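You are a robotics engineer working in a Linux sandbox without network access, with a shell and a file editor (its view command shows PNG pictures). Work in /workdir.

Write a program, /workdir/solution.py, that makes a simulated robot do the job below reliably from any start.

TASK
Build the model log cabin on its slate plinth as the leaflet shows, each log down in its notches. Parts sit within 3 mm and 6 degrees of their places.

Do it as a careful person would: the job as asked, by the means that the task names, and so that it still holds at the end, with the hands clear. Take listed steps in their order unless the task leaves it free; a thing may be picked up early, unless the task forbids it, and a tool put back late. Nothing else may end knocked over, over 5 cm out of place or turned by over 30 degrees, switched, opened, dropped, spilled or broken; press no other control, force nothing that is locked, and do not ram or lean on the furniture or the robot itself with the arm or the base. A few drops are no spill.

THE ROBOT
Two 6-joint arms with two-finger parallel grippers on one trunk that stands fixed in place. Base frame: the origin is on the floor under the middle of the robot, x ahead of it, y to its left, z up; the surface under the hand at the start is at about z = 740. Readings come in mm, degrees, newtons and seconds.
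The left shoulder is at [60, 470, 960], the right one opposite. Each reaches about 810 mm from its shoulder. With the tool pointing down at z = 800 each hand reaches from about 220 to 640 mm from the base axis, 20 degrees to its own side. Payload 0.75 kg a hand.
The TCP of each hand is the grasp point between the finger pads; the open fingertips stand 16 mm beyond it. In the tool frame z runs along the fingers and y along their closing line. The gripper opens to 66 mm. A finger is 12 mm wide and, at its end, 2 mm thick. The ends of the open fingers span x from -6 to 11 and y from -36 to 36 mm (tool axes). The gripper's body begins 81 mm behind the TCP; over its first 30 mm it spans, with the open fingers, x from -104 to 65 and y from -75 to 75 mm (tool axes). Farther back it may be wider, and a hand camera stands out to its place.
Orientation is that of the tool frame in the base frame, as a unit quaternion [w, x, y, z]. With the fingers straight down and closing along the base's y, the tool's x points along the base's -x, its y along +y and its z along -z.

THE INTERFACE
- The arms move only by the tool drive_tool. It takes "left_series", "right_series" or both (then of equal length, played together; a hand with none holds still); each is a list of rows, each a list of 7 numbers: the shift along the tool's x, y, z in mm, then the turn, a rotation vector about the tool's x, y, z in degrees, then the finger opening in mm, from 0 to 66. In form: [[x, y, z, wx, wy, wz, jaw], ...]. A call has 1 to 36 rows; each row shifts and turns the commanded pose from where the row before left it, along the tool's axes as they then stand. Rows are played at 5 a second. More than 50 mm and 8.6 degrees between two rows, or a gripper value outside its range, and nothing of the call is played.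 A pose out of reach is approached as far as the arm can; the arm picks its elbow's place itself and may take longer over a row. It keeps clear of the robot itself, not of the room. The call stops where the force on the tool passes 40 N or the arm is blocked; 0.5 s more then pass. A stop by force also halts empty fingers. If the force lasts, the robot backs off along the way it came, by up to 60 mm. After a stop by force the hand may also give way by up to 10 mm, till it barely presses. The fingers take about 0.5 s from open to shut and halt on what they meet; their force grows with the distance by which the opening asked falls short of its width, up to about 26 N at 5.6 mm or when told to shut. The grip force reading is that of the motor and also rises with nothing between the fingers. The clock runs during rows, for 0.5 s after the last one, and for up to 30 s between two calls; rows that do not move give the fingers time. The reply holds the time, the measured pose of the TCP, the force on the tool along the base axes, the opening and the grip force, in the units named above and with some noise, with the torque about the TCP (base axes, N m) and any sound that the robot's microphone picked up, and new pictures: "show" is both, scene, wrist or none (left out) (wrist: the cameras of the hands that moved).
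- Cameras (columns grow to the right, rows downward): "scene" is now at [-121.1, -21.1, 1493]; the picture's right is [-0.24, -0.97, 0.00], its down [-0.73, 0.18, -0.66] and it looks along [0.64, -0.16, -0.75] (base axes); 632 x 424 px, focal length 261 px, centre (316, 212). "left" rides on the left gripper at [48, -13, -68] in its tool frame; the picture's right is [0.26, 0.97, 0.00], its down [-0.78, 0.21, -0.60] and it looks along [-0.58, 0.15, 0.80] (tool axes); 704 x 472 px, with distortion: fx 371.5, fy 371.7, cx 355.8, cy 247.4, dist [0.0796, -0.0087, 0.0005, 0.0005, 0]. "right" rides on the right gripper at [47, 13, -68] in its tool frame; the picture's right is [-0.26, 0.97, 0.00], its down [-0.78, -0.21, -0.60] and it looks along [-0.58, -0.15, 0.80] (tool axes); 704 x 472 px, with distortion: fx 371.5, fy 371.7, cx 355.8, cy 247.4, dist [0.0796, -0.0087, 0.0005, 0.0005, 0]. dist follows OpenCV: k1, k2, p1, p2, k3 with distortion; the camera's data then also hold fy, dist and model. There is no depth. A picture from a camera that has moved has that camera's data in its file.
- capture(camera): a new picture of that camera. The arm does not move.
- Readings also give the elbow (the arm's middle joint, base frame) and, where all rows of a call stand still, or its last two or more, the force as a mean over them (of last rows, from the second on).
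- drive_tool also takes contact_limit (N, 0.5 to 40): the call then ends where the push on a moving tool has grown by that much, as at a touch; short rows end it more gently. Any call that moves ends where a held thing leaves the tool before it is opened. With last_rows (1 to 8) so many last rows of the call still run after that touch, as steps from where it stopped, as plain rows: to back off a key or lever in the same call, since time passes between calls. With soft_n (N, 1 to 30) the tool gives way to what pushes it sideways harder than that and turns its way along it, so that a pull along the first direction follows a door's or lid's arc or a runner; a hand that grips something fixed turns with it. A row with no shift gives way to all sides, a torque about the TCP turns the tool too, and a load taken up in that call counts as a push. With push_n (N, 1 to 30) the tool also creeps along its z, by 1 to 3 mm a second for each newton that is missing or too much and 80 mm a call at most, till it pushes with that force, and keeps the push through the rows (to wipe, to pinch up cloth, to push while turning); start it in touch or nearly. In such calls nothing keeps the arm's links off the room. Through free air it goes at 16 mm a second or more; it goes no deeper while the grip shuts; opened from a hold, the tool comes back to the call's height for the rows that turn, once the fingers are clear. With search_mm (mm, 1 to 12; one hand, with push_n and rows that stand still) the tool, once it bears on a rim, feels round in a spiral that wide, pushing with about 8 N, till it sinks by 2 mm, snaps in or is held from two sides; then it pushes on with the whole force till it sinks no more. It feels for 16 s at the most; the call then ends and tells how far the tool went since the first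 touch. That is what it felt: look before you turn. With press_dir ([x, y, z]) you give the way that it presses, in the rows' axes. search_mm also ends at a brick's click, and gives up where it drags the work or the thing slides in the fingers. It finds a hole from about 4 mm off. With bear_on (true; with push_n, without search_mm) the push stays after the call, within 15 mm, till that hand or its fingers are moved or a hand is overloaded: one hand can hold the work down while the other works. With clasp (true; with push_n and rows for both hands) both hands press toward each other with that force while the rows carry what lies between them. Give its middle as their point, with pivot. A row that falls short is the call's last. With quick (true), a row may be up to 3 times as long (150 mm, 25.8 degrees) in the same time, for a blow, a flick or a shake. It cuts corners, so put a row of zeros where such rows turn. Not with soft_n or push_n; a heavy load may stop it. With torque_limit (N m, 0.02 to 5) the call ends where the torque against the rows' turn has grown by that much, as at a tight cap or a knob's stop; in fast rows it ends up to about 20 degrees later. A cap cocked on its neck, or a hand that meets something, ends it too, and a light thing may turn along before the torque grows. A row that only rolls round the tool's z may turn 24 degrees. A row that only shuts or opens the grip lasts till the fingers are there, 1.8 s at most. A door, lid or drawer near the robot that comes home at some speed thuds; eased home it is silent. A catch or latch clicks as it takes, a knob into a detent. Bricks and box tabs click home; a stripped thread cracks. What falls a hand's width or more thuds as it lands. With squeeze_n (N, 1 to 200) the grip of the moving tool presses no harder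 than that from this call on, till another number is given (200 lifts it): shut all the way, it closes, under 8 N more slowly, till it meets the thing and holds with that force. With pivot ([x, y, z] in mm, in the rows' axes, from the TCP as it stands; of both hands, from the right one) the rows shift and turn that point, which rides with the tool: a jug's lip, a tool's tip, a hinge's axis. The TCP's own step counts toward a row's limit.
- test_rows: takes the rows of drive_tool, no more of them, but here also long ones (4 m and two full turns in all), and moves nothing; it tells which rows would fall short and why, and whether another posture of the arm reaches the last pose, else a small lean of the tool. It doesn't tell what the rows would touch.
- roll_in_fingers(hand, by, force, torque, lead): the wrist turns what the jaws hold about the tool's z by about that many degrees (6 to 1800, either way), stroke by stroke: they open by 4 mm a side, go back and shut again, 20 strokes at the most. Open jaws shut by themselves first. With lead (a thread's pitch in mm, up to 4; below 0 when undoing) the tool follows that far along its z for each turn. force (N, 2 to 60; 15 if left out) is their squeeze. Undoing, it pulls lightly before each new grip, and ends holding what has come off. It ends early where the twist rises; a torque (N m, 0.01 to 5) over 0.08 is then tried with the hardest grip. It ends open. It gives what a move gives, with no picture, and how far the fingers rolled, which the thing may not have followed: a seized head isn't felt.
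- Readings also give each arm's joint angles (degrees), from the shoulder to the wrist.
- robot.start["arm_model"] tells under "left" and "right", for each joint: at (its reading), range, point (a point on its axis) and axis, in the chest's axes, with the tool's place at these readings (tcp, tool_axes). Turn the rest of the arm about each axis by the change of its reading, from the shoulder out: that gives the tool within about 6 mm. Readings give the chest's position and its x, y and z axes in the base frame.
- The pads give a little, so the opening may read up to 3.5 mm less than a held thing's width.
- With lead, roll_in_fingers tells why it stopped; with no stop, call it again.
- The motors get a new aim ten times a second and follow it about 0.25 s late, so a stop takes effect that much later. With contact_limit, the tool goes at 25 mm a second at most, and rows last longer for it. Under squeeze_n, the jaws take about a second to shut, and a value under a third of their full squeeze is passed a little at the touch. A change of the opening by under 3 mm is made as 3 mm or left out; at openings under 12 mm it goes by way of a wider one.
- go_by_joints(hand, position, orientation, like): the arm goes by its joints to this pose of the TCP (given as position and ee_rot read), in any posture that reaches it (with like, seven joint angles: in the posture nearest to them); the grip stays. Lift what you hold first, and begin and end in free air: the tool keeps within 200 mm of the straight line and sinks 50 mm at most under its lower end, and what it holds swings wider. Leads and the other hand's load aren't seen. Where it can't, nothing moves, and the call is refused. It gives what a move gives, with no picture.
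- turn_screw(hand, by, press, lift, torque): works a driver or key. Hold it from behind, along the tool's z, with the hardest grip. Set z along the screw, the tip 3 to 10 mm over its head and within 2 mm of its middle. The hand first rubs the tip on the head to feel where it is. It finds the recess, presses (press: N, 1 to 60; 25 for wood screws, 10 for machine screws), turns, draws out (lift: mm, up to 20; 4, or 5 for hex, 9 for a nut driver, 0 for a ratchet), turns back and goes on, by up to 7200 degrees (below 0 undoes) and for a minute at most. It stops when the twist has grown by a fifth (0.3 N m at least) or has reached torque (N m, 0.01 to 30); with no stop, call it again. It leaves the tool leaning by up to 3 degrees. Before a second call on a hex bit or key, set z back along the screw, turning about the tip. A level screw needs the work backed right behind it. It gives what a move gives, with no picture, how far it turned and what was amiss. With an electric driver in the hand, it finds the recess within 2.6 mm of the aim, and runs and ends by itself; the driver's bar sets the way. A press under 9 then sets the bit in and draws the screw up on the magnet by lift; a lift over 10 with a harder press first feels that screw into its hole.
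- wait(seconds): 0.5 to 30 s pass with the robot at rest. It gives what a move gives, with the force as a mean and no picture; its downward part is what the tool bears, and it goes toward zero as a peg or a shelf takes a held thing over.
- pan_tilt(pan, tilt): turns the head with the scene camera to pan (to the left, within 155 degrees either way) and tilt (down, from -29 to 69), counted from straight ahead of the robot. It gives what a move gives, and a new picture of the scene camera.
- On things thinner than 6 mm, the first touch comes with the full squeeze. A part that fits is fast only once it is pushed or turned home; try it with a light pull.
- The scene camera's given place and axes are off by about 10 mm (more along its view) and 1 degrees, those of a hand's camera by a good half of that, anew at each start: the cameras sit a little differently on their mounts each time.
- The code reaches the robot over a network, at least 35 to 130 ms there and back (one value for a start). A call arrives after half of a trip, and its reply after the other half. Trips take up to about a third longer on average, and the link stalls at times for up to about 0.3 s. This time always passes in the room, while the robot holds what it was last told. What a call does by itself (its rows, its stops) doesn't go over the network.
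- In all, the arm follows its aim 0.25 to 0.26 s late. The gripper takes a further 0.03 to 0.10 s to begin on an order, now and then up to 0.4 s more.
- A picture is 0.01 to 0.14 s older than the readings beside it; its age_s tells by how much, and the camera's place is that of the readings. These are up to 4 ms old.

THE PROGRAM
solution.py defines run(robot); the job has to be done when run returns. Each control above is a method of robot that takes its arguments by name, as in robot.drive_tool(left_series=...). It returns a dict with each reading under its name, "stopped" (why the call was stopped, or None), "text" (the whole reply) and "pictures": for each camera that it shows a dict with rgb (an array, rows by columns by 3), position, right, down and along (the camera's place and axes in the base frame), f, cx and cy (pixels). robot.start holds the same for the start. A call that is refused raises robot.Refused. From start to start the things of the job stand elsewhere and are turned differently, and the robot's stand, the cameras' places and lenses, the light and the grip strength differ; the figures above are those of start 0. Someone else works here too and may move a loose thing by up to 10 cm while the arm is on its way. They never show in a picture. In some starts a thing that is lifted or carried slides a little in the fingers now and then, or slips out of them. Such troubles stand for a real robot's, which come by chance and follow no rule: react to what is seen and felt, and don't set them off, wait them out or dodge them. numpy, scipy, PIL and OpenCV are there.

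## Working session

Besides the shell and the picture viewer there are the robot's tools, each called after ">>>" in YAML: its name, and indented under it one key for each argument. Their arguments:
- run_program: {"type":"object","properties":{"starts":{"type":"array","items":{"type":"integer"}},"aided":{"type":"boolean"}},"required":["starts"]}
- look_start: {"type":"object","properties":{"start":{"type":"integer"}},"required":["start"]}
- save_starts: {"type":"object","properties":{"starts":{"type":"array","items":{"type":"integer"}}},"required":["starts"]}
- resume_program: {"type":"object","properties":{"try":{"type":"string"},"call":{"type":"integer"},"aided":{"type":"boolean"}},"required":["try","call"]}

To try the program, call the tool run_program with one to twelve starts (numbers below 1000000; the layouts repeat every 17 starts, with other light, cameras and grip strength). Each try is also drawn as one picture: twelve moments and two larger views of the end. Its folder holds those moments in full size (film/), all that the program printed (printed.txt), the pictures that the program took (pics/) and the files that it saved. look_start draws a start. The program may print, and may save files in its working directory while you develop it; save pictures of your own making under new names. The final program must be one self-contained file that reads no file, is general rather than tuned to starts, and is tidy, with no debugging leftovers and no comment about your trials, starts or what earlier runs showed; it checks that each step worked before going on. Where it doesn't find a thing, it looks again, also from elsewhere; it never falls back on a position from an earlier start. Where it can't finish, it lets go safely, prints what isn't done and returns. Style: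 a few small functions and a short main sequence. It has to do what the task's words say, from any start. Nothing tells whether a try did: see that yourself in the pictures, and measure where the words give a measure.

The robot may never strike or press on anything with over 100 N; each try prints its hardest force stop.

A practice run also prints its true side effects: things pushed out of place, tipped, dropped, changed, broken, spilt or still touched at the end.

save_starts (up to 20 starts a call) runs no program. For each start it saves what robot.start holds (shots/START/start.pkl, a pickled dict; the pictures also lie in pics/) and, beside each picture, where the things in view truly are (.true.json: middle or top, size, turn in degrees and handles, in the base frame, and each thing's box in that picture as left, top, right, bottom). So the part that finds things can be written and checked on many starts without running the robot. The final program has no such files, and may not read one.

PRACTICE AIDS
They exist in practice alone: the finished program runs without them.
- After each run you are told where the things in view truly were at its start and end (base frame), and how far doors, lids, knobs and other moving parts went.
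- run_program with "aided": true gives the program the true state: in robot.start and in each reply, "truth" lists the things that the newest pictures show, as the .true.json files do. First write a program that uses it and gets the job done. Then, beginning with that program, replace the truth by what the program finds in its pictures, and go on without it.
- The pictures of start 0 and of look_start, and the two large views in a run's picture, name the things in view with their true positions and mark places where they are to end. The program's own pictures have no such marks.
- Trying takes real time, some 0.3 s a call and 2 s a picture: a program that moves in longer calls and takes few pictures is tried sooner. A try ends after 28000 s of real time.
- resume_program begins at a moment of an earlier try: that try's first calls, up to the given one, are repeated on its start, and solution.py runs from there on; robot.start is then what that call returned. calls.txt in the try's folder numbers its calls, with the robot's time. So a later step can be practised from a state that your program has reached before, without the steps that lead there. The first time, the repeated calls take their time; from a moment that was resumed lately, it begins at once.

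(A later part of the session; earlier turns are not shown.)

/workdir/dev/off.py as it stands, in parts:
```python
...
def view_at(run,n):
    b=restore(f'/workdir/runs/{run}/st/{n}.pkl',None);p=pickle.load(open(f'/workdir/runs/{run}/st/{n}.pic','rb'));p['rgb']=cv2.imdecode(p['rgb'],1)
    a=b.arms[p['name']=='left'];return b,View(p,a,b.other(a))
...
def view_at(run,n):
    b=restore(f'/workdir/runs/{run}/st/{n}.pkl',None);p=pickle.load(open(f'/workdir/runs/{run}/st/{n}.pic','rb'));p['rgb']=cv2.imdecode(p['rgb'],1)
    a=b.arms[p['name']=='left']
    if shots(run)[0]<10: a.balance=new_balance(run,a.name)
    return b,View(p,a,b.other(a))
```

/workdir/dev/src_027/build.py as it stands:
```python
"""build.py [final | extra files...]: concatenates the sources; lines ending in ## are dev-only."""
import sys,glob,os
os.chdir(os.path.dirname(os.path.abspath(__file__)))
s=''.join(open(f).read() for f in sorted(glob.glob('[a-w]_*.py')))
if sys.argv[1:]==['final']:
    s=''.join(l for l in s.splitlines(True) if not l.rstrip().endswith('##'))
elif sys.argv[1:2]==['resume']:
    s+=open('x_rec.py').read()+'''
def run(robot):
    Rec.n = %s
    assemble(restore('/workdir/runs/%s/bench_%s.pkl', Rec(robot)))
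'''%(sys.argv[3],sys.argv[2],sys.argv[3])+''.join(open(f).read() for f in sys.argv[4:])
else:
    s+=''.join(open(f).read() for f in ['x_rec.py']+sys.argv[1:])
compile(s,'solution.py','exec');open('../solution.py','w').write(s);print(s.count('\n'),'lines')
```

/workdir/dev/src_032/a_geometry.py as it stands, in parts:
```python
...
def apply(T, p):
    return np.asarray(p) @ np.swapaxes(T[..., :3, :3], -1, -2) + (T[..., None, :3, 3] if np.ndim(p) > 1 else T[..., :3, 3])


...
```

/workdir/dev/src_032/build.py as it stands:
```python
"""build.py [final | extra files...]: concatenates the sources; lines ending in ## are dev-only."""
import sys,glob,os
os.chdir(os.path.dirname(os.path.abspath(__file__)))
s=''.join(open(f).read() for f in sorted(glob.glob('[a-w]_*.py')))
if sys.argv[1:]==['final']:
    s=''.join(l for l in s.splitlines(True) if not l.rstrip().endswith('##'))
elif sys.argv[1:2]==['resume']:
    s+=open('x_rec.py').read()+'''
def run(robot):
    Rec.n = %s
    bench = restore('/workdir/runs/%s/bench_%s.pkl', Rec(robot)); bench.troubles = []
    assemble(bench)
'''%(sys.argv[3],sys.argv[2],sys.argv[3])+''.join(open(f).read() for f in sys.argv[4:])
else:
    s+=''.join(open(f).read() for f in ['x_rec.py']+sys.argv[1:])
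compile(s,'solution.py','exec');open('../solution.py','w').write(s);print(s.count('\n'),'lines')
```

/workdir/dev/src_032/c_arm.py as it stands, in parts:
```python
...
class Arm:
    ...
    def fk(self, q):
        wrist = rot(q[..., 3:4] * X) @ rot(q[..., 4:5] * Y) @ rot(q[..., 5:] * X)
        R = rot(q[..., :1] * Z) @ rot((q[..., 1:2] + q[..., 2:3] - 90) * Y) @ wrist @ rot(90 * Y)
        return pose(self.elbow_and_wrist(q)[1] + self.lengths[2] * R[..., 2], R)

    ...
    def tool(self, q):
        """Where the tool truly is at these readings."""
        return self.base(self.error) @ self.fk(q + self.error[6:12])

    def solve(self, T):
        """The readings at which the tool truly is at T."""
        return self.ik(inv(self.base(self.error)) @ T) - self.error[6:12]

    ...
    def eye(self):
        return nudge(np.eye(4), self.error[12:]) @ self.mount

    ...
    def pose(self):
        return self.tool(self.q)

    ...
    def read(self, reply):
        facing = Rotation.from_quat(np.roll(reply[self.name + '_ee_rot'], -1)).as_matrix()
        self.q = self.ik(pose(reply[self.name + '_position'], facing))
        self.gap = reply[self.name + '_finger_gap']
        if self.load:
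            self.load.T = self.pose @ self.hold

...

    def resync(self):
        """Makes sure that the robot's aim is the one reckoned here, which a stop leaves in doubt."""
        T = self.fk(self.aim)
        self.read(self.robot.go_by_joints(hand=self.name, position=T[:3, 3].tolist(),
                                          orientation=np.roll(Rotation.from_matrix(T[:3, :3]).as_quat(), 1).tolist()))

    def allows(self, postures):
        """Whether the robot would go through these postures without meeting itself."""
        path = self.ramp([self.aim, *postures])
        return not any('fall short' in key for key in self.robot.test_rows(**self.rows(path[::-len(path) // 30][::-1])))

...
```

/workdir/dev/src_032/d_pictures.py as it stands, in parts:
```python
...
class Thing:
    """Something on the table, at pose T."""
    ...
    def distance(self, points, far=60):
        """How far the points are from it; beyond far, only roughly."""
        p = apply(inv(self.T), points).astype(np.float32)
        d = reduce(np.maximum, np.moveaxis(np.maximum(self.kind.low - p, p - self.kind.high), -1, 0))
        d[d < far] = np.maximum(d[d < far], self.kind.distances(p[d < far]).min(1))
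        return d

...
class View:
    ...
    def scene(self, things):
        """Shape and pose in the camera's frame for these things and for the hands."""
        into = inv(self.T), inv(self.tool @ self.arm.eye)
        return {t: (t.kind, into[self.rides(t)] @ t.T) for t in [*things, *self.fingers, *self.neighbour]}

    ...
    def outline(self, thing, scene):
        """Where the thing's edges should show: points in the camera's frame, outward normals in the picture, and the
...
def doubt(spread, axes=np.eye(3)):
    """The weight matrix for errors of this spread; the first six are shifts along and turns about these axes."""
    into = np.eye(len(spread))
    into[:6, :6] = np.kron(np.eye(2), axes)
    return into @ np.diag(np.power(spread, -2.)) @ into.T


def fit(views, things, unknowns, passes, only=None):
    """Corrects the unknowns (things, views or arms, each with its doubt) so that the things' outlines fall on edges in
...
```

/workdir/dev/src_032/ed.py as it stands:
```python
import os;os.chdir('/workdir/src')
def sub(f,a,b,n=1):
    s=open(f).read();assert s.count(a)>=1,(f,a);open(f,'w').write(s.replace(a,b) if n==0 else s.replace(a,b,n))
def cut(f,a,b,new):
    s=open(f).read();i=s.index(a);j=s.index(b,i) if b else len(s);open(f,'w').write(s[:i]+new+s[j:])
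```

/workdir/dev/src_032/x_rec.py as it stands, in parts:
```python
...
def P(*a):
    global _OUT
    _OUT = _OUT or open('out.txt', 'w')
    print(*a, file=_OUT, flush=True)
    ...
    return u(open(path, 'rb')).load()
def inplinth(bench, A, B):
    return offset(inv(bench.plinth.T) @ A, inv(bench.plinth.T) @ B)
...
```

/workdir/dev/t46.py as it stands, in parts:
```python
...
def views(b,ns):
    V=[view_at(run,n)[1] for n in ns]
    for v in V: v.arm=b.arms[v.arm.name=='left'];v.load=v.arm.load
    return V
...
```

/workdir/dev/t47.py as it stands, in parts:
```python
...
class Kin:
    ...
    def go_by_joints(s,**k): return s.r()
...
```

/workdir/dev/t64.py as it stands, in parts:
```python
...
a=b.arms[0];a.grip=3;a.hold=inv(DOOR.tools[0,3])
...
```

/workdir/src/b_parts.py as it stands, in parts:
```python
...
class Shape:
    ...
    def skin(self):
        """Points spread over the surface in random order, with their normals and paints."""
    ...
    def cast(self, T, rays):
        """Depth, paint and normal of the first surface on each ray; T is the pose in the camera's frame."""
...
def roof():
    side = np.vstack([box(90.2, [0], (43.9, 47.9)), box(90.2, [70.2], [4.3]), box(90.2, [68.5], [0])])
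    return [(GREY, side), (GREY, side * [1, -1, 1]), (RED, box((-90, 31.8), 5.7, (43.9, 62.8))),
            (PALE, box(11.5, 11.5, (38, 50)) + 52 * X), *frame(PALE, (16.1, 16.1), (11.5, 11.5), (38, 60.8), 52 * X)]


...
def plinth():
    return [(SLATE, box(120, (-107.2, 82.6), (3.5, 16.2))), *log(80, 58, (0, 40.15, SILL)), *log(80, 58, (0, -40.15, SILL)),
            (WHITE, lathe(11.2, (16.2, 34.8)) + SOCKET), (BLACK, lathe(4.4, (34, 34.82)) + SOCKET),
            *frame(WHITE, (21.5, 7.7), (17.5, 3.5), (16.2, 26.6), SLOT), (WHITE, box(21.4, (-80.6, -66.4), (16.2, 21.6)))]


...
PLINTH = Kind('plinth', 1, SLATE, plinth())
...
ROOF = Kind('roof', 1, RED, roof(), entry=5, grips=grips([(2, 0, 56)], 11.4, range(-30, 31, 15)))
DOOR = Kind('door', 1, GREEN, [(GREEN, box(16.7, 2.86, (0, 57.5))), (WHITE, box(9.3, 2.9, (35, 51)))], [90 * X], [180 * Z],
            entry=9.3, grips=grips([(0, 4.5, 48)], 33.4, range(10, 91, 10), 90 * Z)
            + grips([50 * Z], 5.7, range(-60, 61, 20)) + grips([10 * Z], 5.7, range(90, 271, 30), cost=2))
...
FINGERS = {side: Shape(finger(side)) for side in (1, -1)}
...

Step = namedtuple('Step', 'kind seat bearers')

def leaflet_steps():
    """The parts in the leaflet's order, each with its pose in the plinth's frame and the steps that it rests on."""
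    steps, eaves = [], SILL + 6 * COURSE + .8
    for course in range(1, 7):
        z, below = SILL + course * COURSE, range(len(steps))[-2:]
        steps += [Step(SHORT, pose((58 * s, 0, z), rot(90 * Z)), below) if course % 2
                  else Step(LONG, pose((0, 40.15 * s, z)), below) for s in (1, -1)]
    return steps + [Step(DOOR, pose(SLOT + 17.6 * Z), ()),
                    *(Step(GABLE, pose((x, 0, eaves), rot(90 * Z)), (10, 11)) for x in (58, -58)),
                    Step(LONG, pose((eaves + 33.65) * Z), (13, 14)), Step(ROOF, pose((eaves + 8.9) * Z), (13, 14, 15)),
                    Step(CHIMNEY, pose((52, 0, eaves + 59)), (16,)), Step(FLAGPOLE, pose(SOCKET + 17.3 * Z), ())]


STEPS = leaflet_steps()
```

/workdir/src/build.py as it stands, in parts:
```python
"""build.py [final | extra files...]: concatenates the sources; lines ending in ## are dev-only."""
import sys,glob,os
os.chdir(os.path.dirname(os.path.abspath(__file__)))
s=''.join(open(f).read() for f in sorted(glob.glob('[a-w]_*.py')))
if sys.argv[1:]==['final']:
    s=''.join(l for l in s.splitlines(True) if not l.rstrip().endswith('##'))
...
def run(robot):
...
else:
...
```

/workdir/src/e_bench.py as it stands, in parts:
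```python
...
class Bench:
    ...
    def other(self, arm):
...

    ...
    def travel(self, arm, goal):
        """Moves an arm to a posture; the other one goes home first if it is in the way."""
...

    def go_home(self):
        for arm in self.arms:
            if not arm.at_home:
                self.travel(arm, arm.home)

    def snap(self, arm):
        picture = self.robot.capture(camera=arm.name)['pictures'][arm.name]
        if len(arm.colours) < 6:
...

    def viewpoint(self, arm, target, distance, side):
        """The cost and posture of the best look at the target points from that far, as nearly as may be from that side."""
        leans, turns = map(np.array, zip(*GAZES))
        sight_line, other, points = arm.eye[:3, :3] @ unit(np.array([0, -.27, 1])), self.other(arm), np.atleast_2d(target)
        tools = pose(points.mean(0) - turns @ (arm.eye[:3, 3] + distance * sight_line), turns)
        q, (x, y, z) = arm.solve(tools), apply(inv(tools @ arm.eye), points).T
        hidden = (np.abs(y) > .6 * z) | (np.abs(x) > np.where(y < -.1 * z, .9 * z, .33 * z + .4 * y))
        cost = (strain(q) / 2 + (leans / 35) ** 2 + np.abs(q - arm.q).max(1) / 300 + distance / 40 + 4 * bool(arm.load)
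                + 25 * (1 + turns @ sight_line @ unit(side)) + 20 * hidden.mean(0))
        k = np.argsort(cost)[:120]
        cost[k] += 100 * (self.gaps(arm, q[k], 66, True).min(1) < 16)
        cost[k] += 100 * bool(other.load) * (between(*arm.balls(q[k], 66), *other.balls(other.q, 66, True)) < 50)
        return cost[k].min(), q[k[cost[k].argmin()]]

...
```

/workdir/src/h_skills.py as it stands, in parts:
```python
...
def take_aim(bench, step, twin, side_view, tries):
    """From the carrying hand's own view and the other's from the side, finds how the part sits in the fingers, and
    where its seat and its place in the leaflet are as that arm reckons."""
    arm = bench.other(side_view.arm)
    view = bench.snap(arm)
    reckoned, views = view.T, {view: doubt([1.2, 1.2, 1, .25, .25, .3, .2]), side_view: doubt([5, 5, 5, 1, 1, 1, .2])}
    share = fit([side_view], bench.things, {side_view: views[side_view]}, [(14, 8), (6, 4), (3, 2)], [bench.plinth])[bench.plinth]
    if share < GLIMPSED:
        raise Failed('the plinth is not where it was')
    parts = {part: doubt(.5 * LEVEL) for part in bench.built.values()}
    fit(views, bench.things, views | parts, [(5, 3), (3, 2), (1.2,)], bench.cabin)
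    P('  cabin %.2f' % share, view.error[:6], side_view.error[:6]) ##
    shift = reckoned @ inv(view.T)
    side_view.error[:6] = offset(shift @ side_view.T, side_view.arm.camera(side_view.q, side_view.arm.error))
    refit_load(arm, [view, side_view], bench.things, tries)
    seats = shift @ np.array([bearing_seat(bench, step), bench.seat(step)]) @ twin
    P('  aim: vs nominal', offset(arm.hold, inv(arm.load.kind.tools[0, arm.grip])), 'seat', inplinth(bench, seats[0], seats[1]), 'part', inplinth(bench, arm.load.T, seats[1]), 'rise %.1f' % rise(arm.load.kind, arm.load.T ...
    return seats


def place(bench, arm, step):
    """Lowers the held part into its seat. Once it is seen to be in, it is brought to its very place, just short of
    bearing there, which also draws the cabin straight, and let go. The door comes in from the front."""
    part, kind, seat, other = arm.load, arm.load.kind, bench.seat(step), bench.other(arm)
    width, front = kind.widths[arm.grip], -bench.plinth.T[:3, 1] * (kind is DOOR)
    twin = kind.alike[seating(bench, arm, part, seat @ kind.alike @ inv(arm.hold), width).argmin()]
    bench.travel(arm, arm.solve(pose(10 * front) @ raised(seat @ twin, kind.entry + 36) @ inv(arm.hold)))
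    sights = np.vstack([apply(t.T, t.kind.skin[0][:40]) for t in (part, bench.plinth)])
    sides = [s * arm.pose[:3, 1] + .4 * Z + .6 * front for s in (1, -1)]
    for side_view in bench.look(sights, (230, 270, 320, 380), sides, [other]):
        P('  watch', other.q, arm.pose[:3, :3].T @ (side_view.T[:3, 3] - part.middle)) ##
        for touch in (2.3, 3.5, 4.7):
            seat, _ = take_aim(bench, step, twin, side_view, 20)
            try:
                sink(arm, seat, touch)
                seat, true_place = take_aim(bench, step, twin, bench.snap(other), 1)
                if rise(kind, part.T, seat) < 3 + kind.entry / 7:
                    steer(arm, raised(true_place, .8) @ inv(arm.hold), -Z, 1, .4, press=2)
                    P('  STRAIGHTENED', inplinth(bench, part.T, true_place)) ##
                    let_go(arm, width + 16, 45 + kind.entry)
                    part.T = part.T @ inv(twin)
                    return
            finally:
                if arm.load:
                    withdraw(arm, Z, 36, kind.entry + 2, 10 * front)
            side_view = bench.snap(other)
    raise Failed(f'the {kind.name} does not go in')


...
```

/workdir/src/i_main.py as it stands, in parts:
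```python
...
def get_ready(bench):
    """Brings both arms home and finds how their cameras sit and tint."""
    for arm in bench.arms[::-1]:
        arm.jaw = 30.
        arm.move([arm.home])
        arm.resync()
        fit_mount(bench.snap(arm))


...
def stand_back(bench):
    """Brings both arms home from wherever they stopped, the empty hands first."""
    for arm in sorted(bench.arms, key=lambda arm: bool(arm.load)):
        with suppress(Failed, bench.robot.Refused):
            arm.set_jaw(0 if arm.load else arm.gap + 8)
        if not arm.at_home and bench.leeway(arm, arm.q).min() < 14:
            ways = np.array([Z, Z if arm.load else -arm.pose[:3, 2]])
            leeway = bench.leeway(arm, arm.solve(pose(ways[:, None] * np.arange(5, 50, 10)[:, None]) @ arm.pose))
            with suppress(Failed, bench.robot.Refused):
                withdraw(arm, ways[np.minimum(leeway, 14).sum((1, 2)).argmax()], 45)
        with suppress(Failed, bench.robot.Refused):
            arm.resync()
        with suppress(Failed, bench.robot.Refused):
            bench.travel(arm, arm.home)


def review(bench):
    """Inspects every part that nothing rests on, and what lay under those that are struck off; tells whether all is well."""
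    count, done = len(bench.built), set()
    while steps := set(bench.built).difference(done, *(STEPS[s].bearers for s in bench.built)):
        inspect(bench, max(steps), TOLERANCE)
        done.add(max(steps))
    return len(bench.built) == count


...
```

```bash
cd /workdir; cp -r src dev/src_033; cd src; cat > /tmp/e1.py <<'E'
import sys;sys.path.insert(0,'/workdir/src')
from ed import *
cut('c_arm.py','    def resync(self):','    def allows','''    def resync(self):
        """Makes sure that the robot's aim is the one reckoned here, which a stop or a row cut short leaves in doubt."""
        T = self.fk(self.aim)
        facing = np.roll(Rotation.from_matrix(T[:3, :3]).as_quat(), 1).tolist()
        with suppress(self.robot.Refused):
            self.read(self.robot.go_by_joints(hand=self.name, position=T[:3, 3].tolist(), orientation=facing, like=self.joints))
            P('    resync', self.name, self.aim - self.q) ##

''')
sub('c_arm.py',"        self.gap = reply[self.name + '_finger_gap']\n","        self.gap, self.joints = reply[self.name + '_finger_gap'], reply[self.name + '_joint angles']\n")
sub('i_main.py','''        with suppress(Failed, bench.robot.Refused):
            arm.resync()
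''','''        arm.resync()
''')
sub('e_bench.py','''                self.travel(arm, arm.home)

    def snap''','''                self.travel(arm, arm.home)
            arm.resync()

    def snap''')
sub('h_skills.py','''    bench.travel(arm, arm.solve(pose(10 * front)''','''    arm.resync()
    bench.travel(arm, arm.solve(pose(10 * front)''')
sub('e_bench.py','''    def viewpoint(''','''    def screened(self, point, eyes):
        """Whether the parts built around the point hide it from each eye."""
        screens = [t for t in self.built.values() if t.distance([point], -np.inf)[0] > 0]
        return sum(t.kind.cast(pose(-point) @ t.T, eyes - point)[0] < 1 for t in screens) > np.zeros(len(eyes))

    def viewpoint(''')
sub('e_bench.py','''        cost[k] += 100 * (self.gaps''','''        cost[k] += 20 * np.mean([self.screened(point, (tools[k] @ arm.eye)[:, :3, 3]) for point in points[::3]], 0)
        cost[k] += 100 * (self.gaps''')
sub('h_skills.py','''    share = fit([side_view], bench.things, {side_view: views[side_view]}, [(14, 8), (6, 4), (3, 2)], [bench.plinth])[bench.plinth]
''','''    marks = [t for t in bench.cabin if t.kind in (PLINTH, ROOF)]
    share = max(fit([side_view], bench.things, {side_view: views[side_view]}, [(14, 8), (6, 4), (3, 2)], marks).values())
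''')
sub('b_parts.py',"namedtuple('Step', 'kind seat bearers')","namedtuple('Step', 'kind seat bearers hides', defaults=[()])")
sub('b_parts.py',"each with its pose in the plinth's frame and the steps that it rests on.","each with its pose in the plinth's frame and the steps that it rests on and hides.")
sub('b_parts.py',"(13, 14, 15)),","(13, 14, 15), (12,)),")
sub('i_main.py',"*(STEPS[s].bearers for s in bench.built)):","*([*STEPS[s].bearers, *STEPS[s].hides] for s in bench.built)):")
sub('i_main.py',"Inspects every part that nothing rests on, and","Inspects every part that nothing covers, and")
E
python /tmp/e1.py; python build.py; cd ../dev; cat t64.py; cat t47.py | head -40
```

```text
1678 lines
import sys,re;sys.path.insert(0,'/workdir/dev')
from t47 import *
# smoke test of build/place with stubbed vision
S.P=lambda *a:a[0][:4]!='    ' and print(*a)
run='032_start23';b=restore(f'/workdir/runs/{run}/bench_1383.pkl',None);Kin(b);b.troubles=[12]
a=b.arms[0];a.grip=3;a.hold=inv(DOOR.tools[0,3])
class V: pass
def snap(s,arm): v=V();v.arm=arm;v.T=arm.pose@arm.eye;return v
Bench.snap=snap
n=[0]
def ta(bench,step,twin,sv,tries):
    n[0]+=1
    if n[0]==4: raise Failed('x')
    return np.array([raised(bench.seat(step),-9*(n[0]==2))]*2)@twin
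S.take_aim=ta;S.inspect=lambda *a:True
for k in range(2):
    try: build(b,12,2.9)
    except Failed as e: print('failed',e,inplinth(b,b.arms[0].load.T,b.seat(12)))
print(b.built.keys(),[b.on_site(t) for t in b.loose])
"""offline smoke test with a kinematic robot"""
import sys,re;sys.path.insert(0,'/workdir/dev')
from off import *
os.chdir('/tmp')
class Kin:
    Refused=KeyError
    def __init__(s,b): s.b=b;b.robot=s;s.T={a.name:a.fk(a.aim) for a in b.arms};s.g={a.name:a.gap for a in b.arms};[setattr(a,'robot',s) for a in b.arms]
    def r(s):
        r=dict(stopped=None)
        for a in s.b.arms:
            T=a.fk(a.ik(s.T[a.name])+SAG);h=a.name;r|={h+'_position':T[:3,3],h+'_ee_rot':np.roll(Rotation.from_matrix(T[:3,:3]).as_quat(),1),h+'_finger_gap':max(s.g[h],19 if s.g[h]==0 else 0),h+'_wrist_force':0}
        Rec.last=r;return r
    def drive_tool(s,**k):
        for h in s.T:
            for row in k.get(h+'_series',[]): s.T[h]=s.T[h]@pose(row[:3],rot(row[3:6]));s.g[h]=row[6]
        return s.r()
    def go_by_joints(s,**k): return s.r()
    def test_rows(s,**k): return {}
if __name__=='__main__':
    run='025_start26';N=shots(run);n=max(k for k in N if k<912);b,v=view_at(run,n);Kin(b);S.P=lambda *a:a[0][:4]!='    ' and print(*a)
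    g=next(a for a in b.arms if a.load)
    for _ in range(3): plan_pass(b,g,np.minimum(*[x[b.other(g)] for x in prospects(b,g.load,b.seat(len(b.built)))]))
    stand_back(b);print([a.at_home for a in b.arms])
    b.room=[*ROOM,UNSEEN,Thing(SITE,b.plinth.T)];note(b);b.room=ROOM
    b,v=view_at('025_start21',507);Kin(b);a=v.arm;print(b.leeway(a,a.q).min());S.P=print;steer(a,raised(a.pose,.8)@pose(X),-Z,1,.4,a.hold[:3,3],2);a.load=None;stand_back(b);print([a.at_home for a in b.arms])
```

```bash
cd /workdir/dev; export OMP_NUM_THREADS=1 OPENBLAS_NUM_THREADS=1; sed -i "s/h+'_wrist_force':0}/h+'_wrist_force':0,h+'_joint angles':[0]*7}/" t47.py; python t64.py | tail -5; cat > t73.py <<'E'
import sys,re;sys.path.insert(0,'/workdir/dev')
from t47 import *
S.P=lambda *a:0
for d in sorted(glob.glob('/workdir/runs/03[23]_*')):
    run=os.path.basename(d);L=open(d+'/out.txt').read()
    out=run+' L%d'%(int(run.split('start')[1])%17)
    for step in (9,12,15,17,18):
        m=re.search(r'STEP %d .*?watch.*?call (\d+)'%step,L,re.S)
        if not m: continue
        n=int(m[1])-1;b,v=view_at(run,n);other=v.arm;arm=b.other(other);part=arm.load
        if not part: continue
        front=-b.plinth.T[:3,1]*(part.kind is DOOR)
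        sights=np.vstack([apply(t.T,t.kind.skin[0][:40]) for t in (part,b.plinth)]);sides=[s*arm.pose[:3,1]+.4*Z+.6*front for s in (1,-1)]
        q0=other.q;other.q=other.home;t0=time.time()
        cost,q=min((b.viewpoint(other,sights,d,s) for d in (230,270,320,380) for s in sides),key=lambda o:o[0]);t0=time.time()-t0
        def vis(q):
            v.q=q;v.tool=other.tool(q);v.fingers=[Thing(FINGERS[s],v.tool@pose(s*33*Y)) for s in FINGERS];sc=v.scene(b.things)
            return [int((lambda o:(o[2]!=o[3]).sum())(v.outline(t,sc))) for t in (b.plinth,part)]
        out+=' | %d: %s'%(step,vis(q0))+(' -> %s'%vis(q) if np.abs(q-q0).max()>3 else '')
    print(out,'%.1fs'%t0)
E
python t73.py
```

```text
STEP 12 door call 0 time 0 cpu 0 04:13:03
  seating 7.6 direct 7.6 onward 19.2
032_start136 L0 | 9: [232, 70] | 12: [181, 43] -> [185, 81] | 15: [193, 130] | 17: [125, 9] -> [191, 35] | 18: [161, 57] 0.6s
032_start143 L7 | 9: [200, 39] | 12: [141, 58] -> [173, 39] | 15: [68, 132] | 17: [40, 84] -> [42, 67] | 18: [112, 94] 0.6s
032_start145 L9 | 9: [234, 66] | 12: [194, 42] -> [186, 65] | 15: [206, 35] | 17: [110, 29] -> [176, 43] | 18: [265, 66] 0.6s
032_start156 L3 | 9: [219, 60] | 12: [203, 40] -> [224, 62] | 15: [241, 120] -> [204, 148] | 17: [215, 77] | 18: [243, 57] 0.7s
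032_start23 L6 | 9: [109, 109] -> [94, 105] | 12: [153, 43] -> [244, 48] | 15: [90, 105] -> [114, 116] 0.6s
032_start27 L10 | 9: [227, 63] | 12: [215, 42] -> [192, 71] | 15: [248, 129] -> [167, 101] | 17: [118, 75] -> [168, 58] | 18: [165, 77] 0.6s
032_start29 L12 | 9: [291, 48] | 12: [168, 32] -> [256, 64] | 15: [149, 128] -> [221, 147] | 17: [87, 73] | 18: [226, 47] 0.6s
032_start32 L15 | 9: [207, 47] | 12: [194, 56] | 15: [192, 45] -> [149, 53] | 17: [49, 63] | 18: [156, 111] 0.6s
032_start33 L16 | 9: [237, 49] -> [215, 69] | 12: [212, 42] -> [237, 67] | 15: [184, 42] -> [150, 162] | 17: [142, 59] | 18: [168, 38] -> [217, 32] 0.6s
033_start35 L1 | 9: [189, 62] | 12: [215, 70] | 15: [79, 123] -> [129, 139] | 17: [32, 76] -> [105, 79] | 18: [138, 64] -> [194, 40] 0.6s
033_start36 L2 | 9: [216, 103] | 12: [224, 86] | 15: [220, 131] -> [247, 129] | 17: [203, 56] -> [253, 74] | 18: [266, 98] 0.6s
033_start38 L4 | 9: [246, 63] | 12: [251, 59] -> [211, 76] | 15: [187, 23] -> [156, 141] | 17: [116, 59] | 18: [166, 54] -> [168, 36] 0.6s
033_start39 L5 | 9: [36, 142] -> [161, 123] | 12: [210, 54] | 15: [247, 30] | 17: [51, 46] -> [74, 54] | 18: [166, 97] 0.6s
033_start40 L6 | 9: [83, 101] -> [199, 99] | 12: [263, 47] | 15: [61, 108] -> [58, 139] | 17: [58, 76] -> [103, 76] | 18: [0, 48] -> [32, 79] 0.6s
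033_start45 L11 | 9: [177, 122] | 12: [220, 66] | 15: [130, 128] -> [238, 122] | 17: [218, 67] -> [227, 59] | 18: [243, 68] -> [250, 62] 0.6s
033_start47 L13 | 9: [227, 64] | 12: [217, 62] -> [213, 80] | 15: [162, 36] | 17: [178, 45] -> [265, 72] | 18: [267, 69] 0.6s
033_start48 L14 | 9: [243, 64] -> [164, 66] | 12: [216, 38] -> [248, 57] | 15: [171, 28] | 17: [75, 66] -> [221, 73] | 18: [256, 68] 0.6s
033_start57 L6 | 9: [113, 109] -> [96, 121] | 12: [251, 36] | 15: [59, 117] -> [40, 124] | 17: [52, 56] -> [104, 77] | 18: [0, 52] -> [29, 79] 0.6sTraceback (most recent call last):
  File "/workdir/dev/t64.py", line 17, in <module>
    try: build(b,12,2.9)
         ~~~~~^^^^^^^^^^
  File "/workdir/solution.py", line 1536, in build
    place(bench, arm, step)
    ~~~~~^^^^^^^^^^^^^^^^^^
  File "/workdir/solution.py", line 1443, in place
    arm.resync()
    ~~~~~~~~~~^^
  File "/workdir/solution.py", line 425, in resync
    self.read(self.robot.go_by_joints(hand=self.name, position=T[:3, 3].tolist(), orientation=facing, like=self.joints))
                                                                                                           ^^^^^^^^^^^
AttributeError: 'Arm' object has no attribute 'joints'
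```

```bash
cd /workdir/src; export OMP_NUM_THREADS=1 OPENBLAS_NUM_THREADS=1; cat > /tmp/e2.py <<'E'
import sys;sys.path.insert(0,'/workdir/src')
from ed import *
sub('x_rec.py',"def inplinth","Arm.joints = [0] * 7\ndef inplinth")
sub('build.py',"bench.troubles = []","bench.troubles = []; [a.read(robot.start) for a in bench.arms]")
E
python /tmp/e2.py; python build.py; cd ../dev; python t64.py | tail -5
df -h /workdir | tail -1; du -sh /workdir/runs
```

```text
1679 lines
  seating 7.6 direct 7.6 onward 19.2
  watch [-35.56  48.71  55.17 -38.37  56.4  128.28] [  -3.41 -253.48 -141.94]
  SUNK 0.9 caught 0 [ 0.1   0.07  0.   -0.06 -0.01  0.02]
  STRAIGHTENED [-0.08  0.09  0.91  0.01 -0.06 -0.02]
dict_keys([0, 1, 2, 3, 4, 5, 6, 7, 8, 9, 10, 11, 12]) [np.False_, np.False_, np.False_, np.False_, np.False_, np.False_]
/dev/vda        252G   14G   68G  17% /
11G	/workdir/runs
```

>>> run_program:
  starts: [58,59,60,63,68,71,73,74,91]
  aided: true

```text
start 58: the program ran to its end; ended at 2355 s after 1712 calls; force stops 0; side effects: none; picture: runs/034_start58/film.png
truly, at the start (base frame, mm): cabin plinth middle [371.0, -173.0, 757.0], turned 4.0 degrees; short log middle [230.0, -388.0, 759.0], turned -90.0 degrees; long log middle [225.0, 199.0, 759.0], turned -89.0 degrees; short log middle [282.0, -388.0, 759.0], turned -90.0 degrees; long log middle [275.0, 280.0, 759.0], turned 92.0 degrees; short log middle [334.0, -388.0, 759.0], turned -90.0 degrees; long log middle [329.0, 201.0, 759.0], turned -89.0 degrees; short log middle [386.0, -388.0, 759.0], turned -90.0 degrees; long log middle [381.0, 202.0, 759.0], turned -89.0 degrees; short log middle [438.0, -388.0, 759.0], turned -90.0 degrees; long log middle [433.0, 203.0,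 759.0], turned -89.0 degrees; short log middle [490.0, -388.0, 759.0], turned -90.0 degrees; long log middle [557.0, 219.0, 750.0], turned 85.0 degrees; gable middle [230.0, -542.0, 772.0], turned -90.0 degrees; gable middle [282.0, -542.0, 772.0], turned -90.0 degrees; long log middle [418.0, 94.0, 759.0], turned -179.0 degrees
truly, at the end (base frame, mm): cabin plinth middle [371.0, -173.0, 757.0], turned 4.0 degrees; short log middle [312.0, -164.0, 806.0], turned -86.0 degrees; long log middle [368.0, -120.0, 777.0], turned -176.0 degrees; long log middle [373.0, -200.0, 797.0], turned -176.0 degrees; short log middle [313.0, -164.0, 767.0], turned -86.0 degrees; long log middle [368.0, -121.0, 797.0], turned 4.0 degrees; short log middle [428.0, -157.0, 767.0], turned -86.0 degrees; long log middle [368.0, -120.0, 816.0], turned 4.0 degrees; short log middle [313.0, -165.0, 787.0], turned -86.0 degrees; long log middle [373.0, -200.0, 816.0], turned -176.0 degrees; short log middle [428.0, -157.0, 787.0], turned -86.0 degrees; long log middle [370.0, -161.0, 851.0], turned -176.0 degrees; gable middle [312.0, -165.0, 839.0], turned 94.0 degrees; long log middle [374.0, -201.0, 777.0], turned -176.0 degrees; toy door middle [375.0, -219.0, 786.0], turned 4.0 degrees; cabin roof middle [370.0, -160.0, 857.0], turned 4.0 degrees
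Trouble: the short log is not where it was
The cabin is built.

start 59: the program ran to its end; ended at 2034 s after 1503 calls; force stops 0; side effects: none; picture: runs/034_start59/film.png
truly, at the start (base frame, mm): cabin plinth middle [415.0, -318.0, 757.0], turned -81.0 degrees; short log middle [244.0, -471.0, 759.0], turned -87.0 degrees; long log middle [211.0, 63.0, 759.0], turned -90.0 degrees; short log middle [282.0, -538.0, 759.0], turned -90.0 degrees; long log middle [263.0, 63.0, 759.0], turned -90.0 degrees; short log middle [334.0, -538.0, 759.0], turned -90.0 degrees; long log middle [315.0, 63.0, 759.0], turned -90.0 degrees; short log middle [386.0, -538.0, 759.0], turned -90.0 degrees; long log middle [367.0, 62.0, 759.0], turned -90.0 degrees; short log middle [438.0, -538.0, 759.0], turned -90.0 degrees; long log middle [419.0, 62.0, 759.0], turned -90.0 degrees; short log middle [490.0, -538.0, 759.0], turned -90.0 degrees; long log middle [480.0, 130.0, 759.0], turned -78.0 degrees; gable middle [230.0, -692.0, 772.0], turned -90.0 degrees; gable middle [311.0, -686.0, 772.0], turned 82.0 degrees; long log middle [295.0, -59.0, 759.0], turned 2.0 degrees
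truly, at the end (base frame, mm): cabin plinth middle [415.0, -318.0, 757.0], turned -81.0 degrees; short log middle [418.0, -259.0, 806.0], turned 9.0 degrees; long log middle [387.0, -323.0, 816.0], turned -81.0 degrees; long log middle [387.0, -322.0, 777.0], turned -82.0 degrees; short log middle [419.0, -259.0, 787.0], turned 9.0 degrees; long log middle [466.0, -310.0, 797.0], turned -81.0 degrees; short log middle [436.0, -373.0, 767.0], turned 9.0 degrees; long log middle [387.0, -322.0, 797.0], turned -81.0 degrees; short log middle [418.0, -259.0, 767.0], turned 9.0 degrees; long log middle [467.0, -310.0, 816.0], turned -82.0 degrees; short log middle [436.0, -373.0, 787.0], turned 9.0 degrees; long log middle [427.0, -318.0, 851.0], turned 99.0 degrees; gable middle [419.0, -259.0, 839.0], turned -171.0 degrees; long log middle [466.0, -310.0, 777.0], turned 98.0 degrees; toy door middle [369.0, -325.0, 786.0], turned 99.0 degrees; cabin roof middle [427.0, -316.0, 857.0], turned -81.0 degrees
The cabin is built.

start 60: the program ran to its end; ended at 2212 s after 1635 calls; force stops 0; side effects: none; picture: runs/034_start60/film.png
truly, at the start (base frame, mm): cabin plinth middle [401.0, -227.0, 757.0], turned -86.0 degrees; short log middle [230.0, -438.0, 759.0], turned -90.0 degrees; long log middle [218.0, 160.0, 759.0], turned -88.0 degrees; short log middle [282.0, -438.0, 759.0], turned -90.0 degrees; long log middle [270.0, 162.0, 759.0], turned -88.0 degrees; short log middle [334.0, -438.0, 759.0], turned -90.0 degrees; long log middle [322.0, 165.0, 759.0], turned -88.0 degrees; short log middle [386.0, -438.0, 759.0], turned -90.0 degrees; long log middle [374.0, 167.0, 759.0], turned -88.0 degrees; short log middle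 [438.0, -438.0, 759.0], turned -90.0 degrees; long log middle [418.0, 228.0, 759.0], turned -82.0 degrees; short log middle [490.0, -438.0, 759.0], turned -90.0 degrees; long log middle [478.0, 171.0, 759.0], turned -88.0 degrees; gable middle [230.0, -592.0, 772.0], turned -90.0 degrees; gable middle [282.0, -592.0, 772.0], turned -90.0 degrees; long log middle [354.0, 44.0, 759.0], turned 2.0 degrees
truly, at the end (base frame, mm): cabin plinth middle [401.0, -227.0, 757.0], turned -86.0 degrees; short log middle [410.0, -168.0, 806.0], turned -176.0 degrees; long log middle [373.0, -229.0, 797.0], turned -86.0 degrees; short log middle [418.0, -283.0, 806.0], turned -176.0 degrees; long log middle [374.0, -229.0, 777.0], turned -86.0 degrees; short log middle [418.0, -283.0, 767.0], turned -176.0 degrees; long log middle [453.0, -223.0, 797.0], turned -86.0 degrees; short log middle [410.0, -168.0, 787.0], turned 4.0 degrees; long log middle [453.0, -223.0, 816.0], turned 94.0 degrees; short log middle [418.0, -283.0, 787.0], turned -176.0 degrees; long log middle [374.0, -228.0, 816.0], turned 94.0 degrees; short log middle [409.0, -168.0, 767.0], turned -176.0 degrees; gable middle [418.0, -284.0, 839.0], turned 4.0 degrees; gable middle [410.0, -168.0, 839.0], turned -176.0 degrees; long log middle [453.0, -223.0, 777.0], turned 93.0 degrees; toy door middle [355.0, -230.0, 786.0], turned -86.0 degrees
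Trouble: the short log is not where it was
The cabin is built.

start 63: the program ran to its end; ended at 1990 s after 1529 calls; force stops 0; side effects: none; picture: runs/034_start63/film.png
truly, at the start (base frame, mm): cabin plinth middle [473.0, -310.0, 757.0], turned -95.0 degrees; short log middle [324.0, -535.0, 759.0], turned -91.0 degrees; long log middle [324.0, 88.0, 759.0], turned -92.0 degrees; short log middle [376.0, -536.0, 759.0], turned -91.0 degrees; long log middle [376.0, 86.0, 759.0], turned -92.0 degrees; short log middle [428.0, -536.0, 759.0], turned -91.0 degrees; long log middle [428.0, 84.0, 759.0], turned -92.0 degrees; short log middle [480.0, -537.0, 759.0], turned -91.0 degrees; long log middle [480.0, 82.0, 759.0], turned -92.0 degrees; short log middle [532.0, -538.0, 759.0], turned -91.0 degrees; long log middle [532.0, 79.0, 759.0], turned -92.0 degrees; short log middle [584.0, -538.0, 759.0], turned -91.0 degrees; long log middle [627.0, 75.0, 757.0], turned 56.0 degrees; gable middle [322.0, -689.0, 772.0], turned -91.0 degrees; gable middle [374.0, -690.0, 772.0], turned -91.0 degrees; long log middle [481.0, -38.0, 759.0], turned -174.0 degrees
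truly, at the end (base frame, mm): cabin plinth middle [473.0, -310.0, 757.0], turned -95.0 degrees; short log middle [490.0, -252.0, 806.0], turned -5.0 degrees; long log middle [525.0, -314.0, 777.0], turned -95.0 degrees; short log middle [480.0, -368.0, 767.0], turned -5.0 degrees; long log middle [445.0, -308.0, 777.0], turned -95.0 degrees; short log middle [490.0, -253.0, 767.0], turned -5.0 degrees; long log middle [445.0, -308.0, 797.0], turned -95.0 degrees; short log middle [480.0, -368.0, 787.0], turned -5.0 degrees; long log middle [524.0, -313.0, 816.0], turned -95.0 degrees; short log middle [489.0, -252.0, 787.0], turned -4.0 degrees; long log middle [445.0, -306.0, 816.0], turned 85.0 degrees; short log middle [480.0, -368.0, 806.0], turned -5.0 degrees; long log middle [485.0, -311.0, 851.0], turned -95.0 degrees; gable middle [490.0, -253.0, 839.0], turned 175.0 degrees; long log middle [525.0, -314.0, 797.0], turned -95.0 degrees; toy door middle [426.0, -306.0, 786.0], turned -95.0 degrees
The cabin is built.

start 68: the program ran to its end; ended at 2099 s after 1595 calls; force stops 0; side effects: none; picture: runs/034_start68/film.png
truly, at the start (base frame, mm): cabin plinth middle [436.0, -211.0, 757.0], turned -85.0 degrees; short log middle [278.0, -443.0, 759.0], turned -92.0 degrees; long log middle [269.0, 149.0, 759.0], turned -89.0 degrees; short log middle [330.0, -445.0, 759.0], turned -92.0 degrees; long log middle [323.0, 109.0, 759.0], turned 80.0 degrees; short log middle [382.0, -447.0, 759.0], turned -92.0 degrees; long log middle [373.0, 150.0, 759.0], turned -89.0 degrees; short log middle [433.0, -450.0, 759.0], turned -92.0 degrees; long log middle [425.0, 150.0, 759.0], turned -89.0 degrees; short log middle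 [485.0, -452.0, 759.0], turned -92.0 degrees; long log middle [477.0, 151.0, 759.0], turned -89.0 degrees; short log middle [537.0, -454.0, 759.0], turned -92.0 degrees; long log middle [529.0, 151.0, 759.0], turned -89.0 degrees; gable middle [271.0, -597.0, 772.0], turned -92.0 degrees; gable middle [323.0, -599.0, 772.0], turned -92.0 degrees; long log middle [475.0, 32.0, 759.0], turned -177.0 degrees
truly, at the end (base frame, mm): cabin plinth middle [436.0, -211.0, 757.0], turned -85.0 degrees; short log middle [443.0, -152.0, 806.0], turned -175.0 degrees; long log middle [408.0, -214.0, 777.0], turned -85.0 degrees; short log middle [454.0, -268.0, 806.0], turned -175.0 degrees; long log middle [488.0, -206.0, 777.0], turned 96.0 degrees; short log middle [452.0, -268.0, 767.0], turned -175.0 degrees; long log middle [488.0, -206.0, 797.0], turned -85.0 degrees; short log middle [442.0, -153.0, 767.0], turned -175.0 degrees; long log middle [408.0, -213.0, 797.0], turned 95.0 degrees; short log middle [453.0, -268.0, 787.0], turned -175.0 degrees; long log middle [488.0, -207.0, 816.0], turned -85.0 degrees; short log middle [443.0, -152.0, 787.0], turned -175.0 degrees; long log middle [408.0, -214.0, 816.0], turned 95.0 degrees; gable middle [443.0, -153.0, 839.0], turned -175.0 degrees; long log middle [448.0, -211.0, 851.0], turned 95.0 degrees; toy door middle [390.0, -216.0, 786.0], turned -85.0 degrees
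The cabin is built.

start 71: the program ran to its end; ended at 2117 s after 1549 calls; force stops 0; side effects: none; picture: runs/034_start71/film.png
truly, at the start (base frame, mm): cabin plinth middle [379.0, -323.0, 757.0], turned -91.0 degrees; short log middle [227.0, -555.0, 759.0], turned -92.0 degrees; long log middle [225.0, 40.0, 759.0], turned -89.0 degrees; short log middle [279.0, -556.0, 759.0], turned -92.0 degrees; long log middle [277.0, 42.0, 759.0], turned -89.0 degrees; short log middle [331.0, -558.0, 759.0], turned -92.0 degrees; long log middle [332.0, 24.0, 759.0], turned 99.0 degrees; short log middle [382.0, -559.0, 759.0], turned -92.0 degrees; long log middle [381.0, 44.0, 759.0], turned -89.0 degrees; short log middle [434.0, -561.0, 759.0], turned -92.0 degrees; long log middle [433.0, 45.0, 759.0], turned -89.0 degrees; short log middle [486.0, -562.0, 759.0], turned -92.0 degrees; long log middle [537.0, 57.0, 750.0], turned 92.0 degrees; gable middle [222.0, -709.0, 772.0], turned -92.0 degrees; gable middle [274.0, -710.0, 772.0], turned -92.0 degrees; long log middle [358.0, -79.0, 759.0], turned 1.0 degrees
truly, at the end (base frame, mm): cabin plinth middle [379.0, -323.0, 757.0], turned -91.0 degrees; short log middle [392.0, -265.0, 806.0], turned -1.0 degrees; long log middle [351.0, -323.0, 797.0], turned -91.0 degrees; short log middle [390.0, -381.0, 806.0], turned -1.0 degrees; long log middle [431.0, -324.0, 777.0], turned -92.0 degrees; short log middle [392.0, -265.0, 787.0], turned -2.0 degrees; long log middle [351.0, -323.0, 777.0], turned 88.0 degrees; short log middle [389.0, -382.0, 767.0], turned -1.0 degrees; long log middle [431.0, -324.0, 816.0], turned -91.0 degrees; short log middle [393.0,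 -265.0, 767.0], turned -1.0 degrees; long log middle [351.0, -322.0, 816.0], turned -91.0 degrees; short log middle [389.0, -381.0, 787.0], turned -2.0 degrees; long log middle [391.0, -324.0, 851.0], turned -92.0 degrees; gable middle [392.0, -266.0, 839.0], turned -2.0 degrees; long log middle [430.0, -324.0, 797.0], turned 88.0 degrees; toy door middle [333.0, -322.0, 786.0], turned 89.0 degrees
Trouble: the fingers missed the short log
The cabin is built.

start 73: the program ran to its end; ended at 2152 s after 1609 calls; force stops 0; side effects: none; picture: runs/034_start73/film.png
truly, at the start (base frame, mm): cabin plinth middle [395.0, -306.0, 757.0], turned 96.0 degrees; short log middle [225.0, -564.0, 759.0], turned -88.0 degrees; long log middle [223.0, 66.0, 759.0], turned -89.0 degrees; short log middle [277.0, -562.0, 759.0], turned -88.0 degrees; long log middle [275.0, 67.0, 759.0], turned -89.0 degrees; short log middle [329.0, -560.0, 759.0], turned -88.0 degrees; long log middle [327.0, 68.0, 759.0], turned -89.0 degrees; short log middle [381.0, -558.0, 759.0], turned -88.0 degrees; long log middle [379.0, 69.0, 759.0], turned -89.0 degrees; short log middle [433.0, -556.0, 759.0], turned -88.0 degrees; long log middle [431.0, 70.0, 759.0], turned -89.0 degrees; short log middle [485.0, -554.0, 759.0], turned -88.0 degrees; long log middle [483.0, 71.0, 759.0], turned -89.0 degrees; gable middle [231.0, -718.0, 772.0], turned -88.0 degrees; gable middle [283.0, -716.0, 772.0], turned -88.0 degrees; long log middle [320.0, -72.0, 759.0], turned 1.0 degrees
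truly, at the end (base frame, mm): cabin plinth middle [395.0, -306.0, 757.0], turned 96.0 degrees; short log middle [389.0, -364.0, 806.0], turned 6.0 degrees; long log middle [423.0, -303.0, 777.0], turned -85.0 degrees; short log middle [378.0, -250.0, 806.0], turned 6.0 degrees; long log middle [343.0, -311.0, 777.0], turned -85.0 degrees; short log middle [378.0, -249.0, 767.0], turned 6.0 degrees; long log middle [343.0, -311.0, 797.0], turned -84.0 degrees; short log middle [390.0, -364.0, 767.0], turned 5.0 degrees; long log middle [423.0, -303.0, 797.0], turned -85.0 degrees; short log middle [378.0, -249.0, 787.0], turned 6.0 degrees; long log middle [423.0, -304.0, 816.0], turned -85.0 degrees; short log middle [389.0, -364.0, 787.0], turned 5.0 degrees; long log middle [383.0, -307.0, 851.0], turned 96.0 degrees; gable middle [378.0, -249.0, 839.0], turned 6.0 degrees; long log middle [343.0, -311.0, 816.0], turned 95.0 degrees; toy door middle [441.0, -301.0, 786.0], turned -84.0 degrees
Trouble: the right hand lost its part
The cabin is built.

start 74: the program ran to its end; ended at 2376 s after 1730 calls; force stops 0; side effects: none; picture: runs/034_start74/film.png
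truly, at the start (base frame, mm): cabin plinth middle [404.0, -131.0, 757.0], turned 86.0 degrees; short log middle [274.0, -352.0, 759.0], turned -88.0 degrees; long log middle [271.0, 278.0, 759.0], turned -94.0 degrees; short log middle [326.0, -350.0, 759.0], turned -88.0 degrees; long log middle [312.0, 330.0, 759.0], turned 83.0 degrees; short log middle [378.0, -348.0, 759.0], turned -88.0 degrees; long log middle [375.0, 270.0, 759.0], turned -94.0 degrees; short log middle [430.0, -347.0, 759.0], turned -88.0 degrees; long log middle [426.0, 266.0, 759.0], turned -94.0 degrees; short log middle [482.0, -345.0, 759.0], turned -88.0 degrees; long log middle [478.0, 262.0, 759.0], turned -94.0 degrees; short log middle [534.0, -343.0, 759.0], turned -88.0 degrees; long log middle [576.0, 310.0, 757.0], turned -63.0 degrees; gable middle [280.0, -506.0, 772.0], turned -88.0 degrees; gable middle [332.0, -504.0, 772.0], turned -88.0 degrees; long log middle [391.0, 146.0, 759.0], turned -4.0 degrees
truly, at the end (base frame, mm): cabin plinth middle [404.0, -131.0, 757.0], turned 86.0 degrees; short log middle [388.0, -187.0, 806.0], turned 176.0 degrees; short log middle [388.0, -188.0, 787.0], turned 176.0 degrees; long log middle [353.0, -127.0, 816.0], turned 86.0 degrees; short log middle [396.0, -72.0, 767.0], turned 176.0 degrees; long log middle [352.0, -128.0, 777.0], turned -94.0 degrees; short log middle [396.0, -72.0, 787.0], turned 177.0 degrees; long log middle [352.0, -128.0, 797.0], turned -94.0 degrees; short log middle [388.0, -188.0, 767.0], turned 176.0 degrees; long log middle [392.0, -131.0, 851.0], turned 86.0 degrees; gable middle [388.0, -189.0, 839.0], turned -4.0 degrees; long log middle [432.0, -133.0, 777.0], turned 86.0 degrees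; cabin roof middle [392.0, -131.0, 857.0], turned 86.0 degrees; toy chimney middle [395.0, -79.0, 899.0], turned 86.0 degrees; toy flagpole middle [469.0, -233.0, 823.0], turned -83.0 degrees; long log board middle [396.0, 209.0, 754.0], turned -94.0 degrees
Trouble: the short log is not where it was
The cabin is built.

start 91: the program ran to its end; ended at 2222 s after 1631 calls; force stops 0; side effects: none; picture: runs/034_start91/film.png
truly, at the start (base frame, mm): cabin plinth middle [404.0, -131.0, 757.0], turned 86.0 degrees; short log middle [274.0, -352.0, 759.0], turned -88.0 degrees; long log middle [271.0, 278.0, 759.0], turned -94.0 degrees; short log middle [326.0, -350.0, 759.0], turned -88.0 degrees; long log middle [312.0, 330.0, 759.0], turned 83.0 degrees; short log middle [378.0, -348.0, 759.0], turned -88.0 degrees; long log middle [375.0, 270.0, 759.0], turned -94.0 degrees; short log middle [430.0, -347.0, 759.0], turned -88.0 degrees; long log middle [426.0, 266.0, 759.0], turned -94.0 degrees; short log middle [482.0, -345.0, 759.0], turned -88.0 degrees; long log middle [478.0, 262.0, 759.0], turned -94.0 degrees; short log middle [534.0, -343.0, 759.0], turned -88.0 degrees; long log middle [576.0, 310.0, 757.0], turned -63.0 degrees; gable middle [280.0, -506.0, 772.0], turned -88.0 degrees; gable middle [332.0, -504.0, 772.0], turned -88.0 degrees; long log middle [391.0, 146.0, 759.0], turned -4.0 degrees
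truly, at the end (base frame, mm): cabin plinth middle [404.0, -131.0, 757.0], turned 86.0 degrees; short log middle [386.0, -189.0, 806.0], turned 176.0 degrees; long log middle [352.0, -128.0, 816.0], turned 85.0 degrees; long log middle [352.0, -128.0, 777.0], turned 86.0 degrees; short log middle [388.0, -188.0, 767.0], turned 176.0 degrees; long log middle [432.0, -133.0, 797.0], turned 86.0 degrees; short log middle [387.0, -188.0, 787.0], turned 176.0 degrees; long log middle [352.0, -128.0, 797.0], turned -94.0 degrees; long log middle [393.0, -131.0, 851.0], turned -94.0 degrees; gable middle [388.0, -189.0, 839.0], turned -4.0 degrees; long log middle [432.0, -133.0, 777.0], turned 86.0 degrees; cabin roof middle [392.0, -130.0, 857.0], turned 86.0 degrees; toy chimney middle [396.0, -79.0, 899.0], turned 86.0 degrees; toy flagpole middle [469.0, -233.0, 823.0], turned -50.0 degrees; short log board middle [407.0, -424.0, 744.0], turned -88.0 degrees; long log board middle [396.0, 208.0, 754.0], turned -94.0 degrees
The cabin is built.
```

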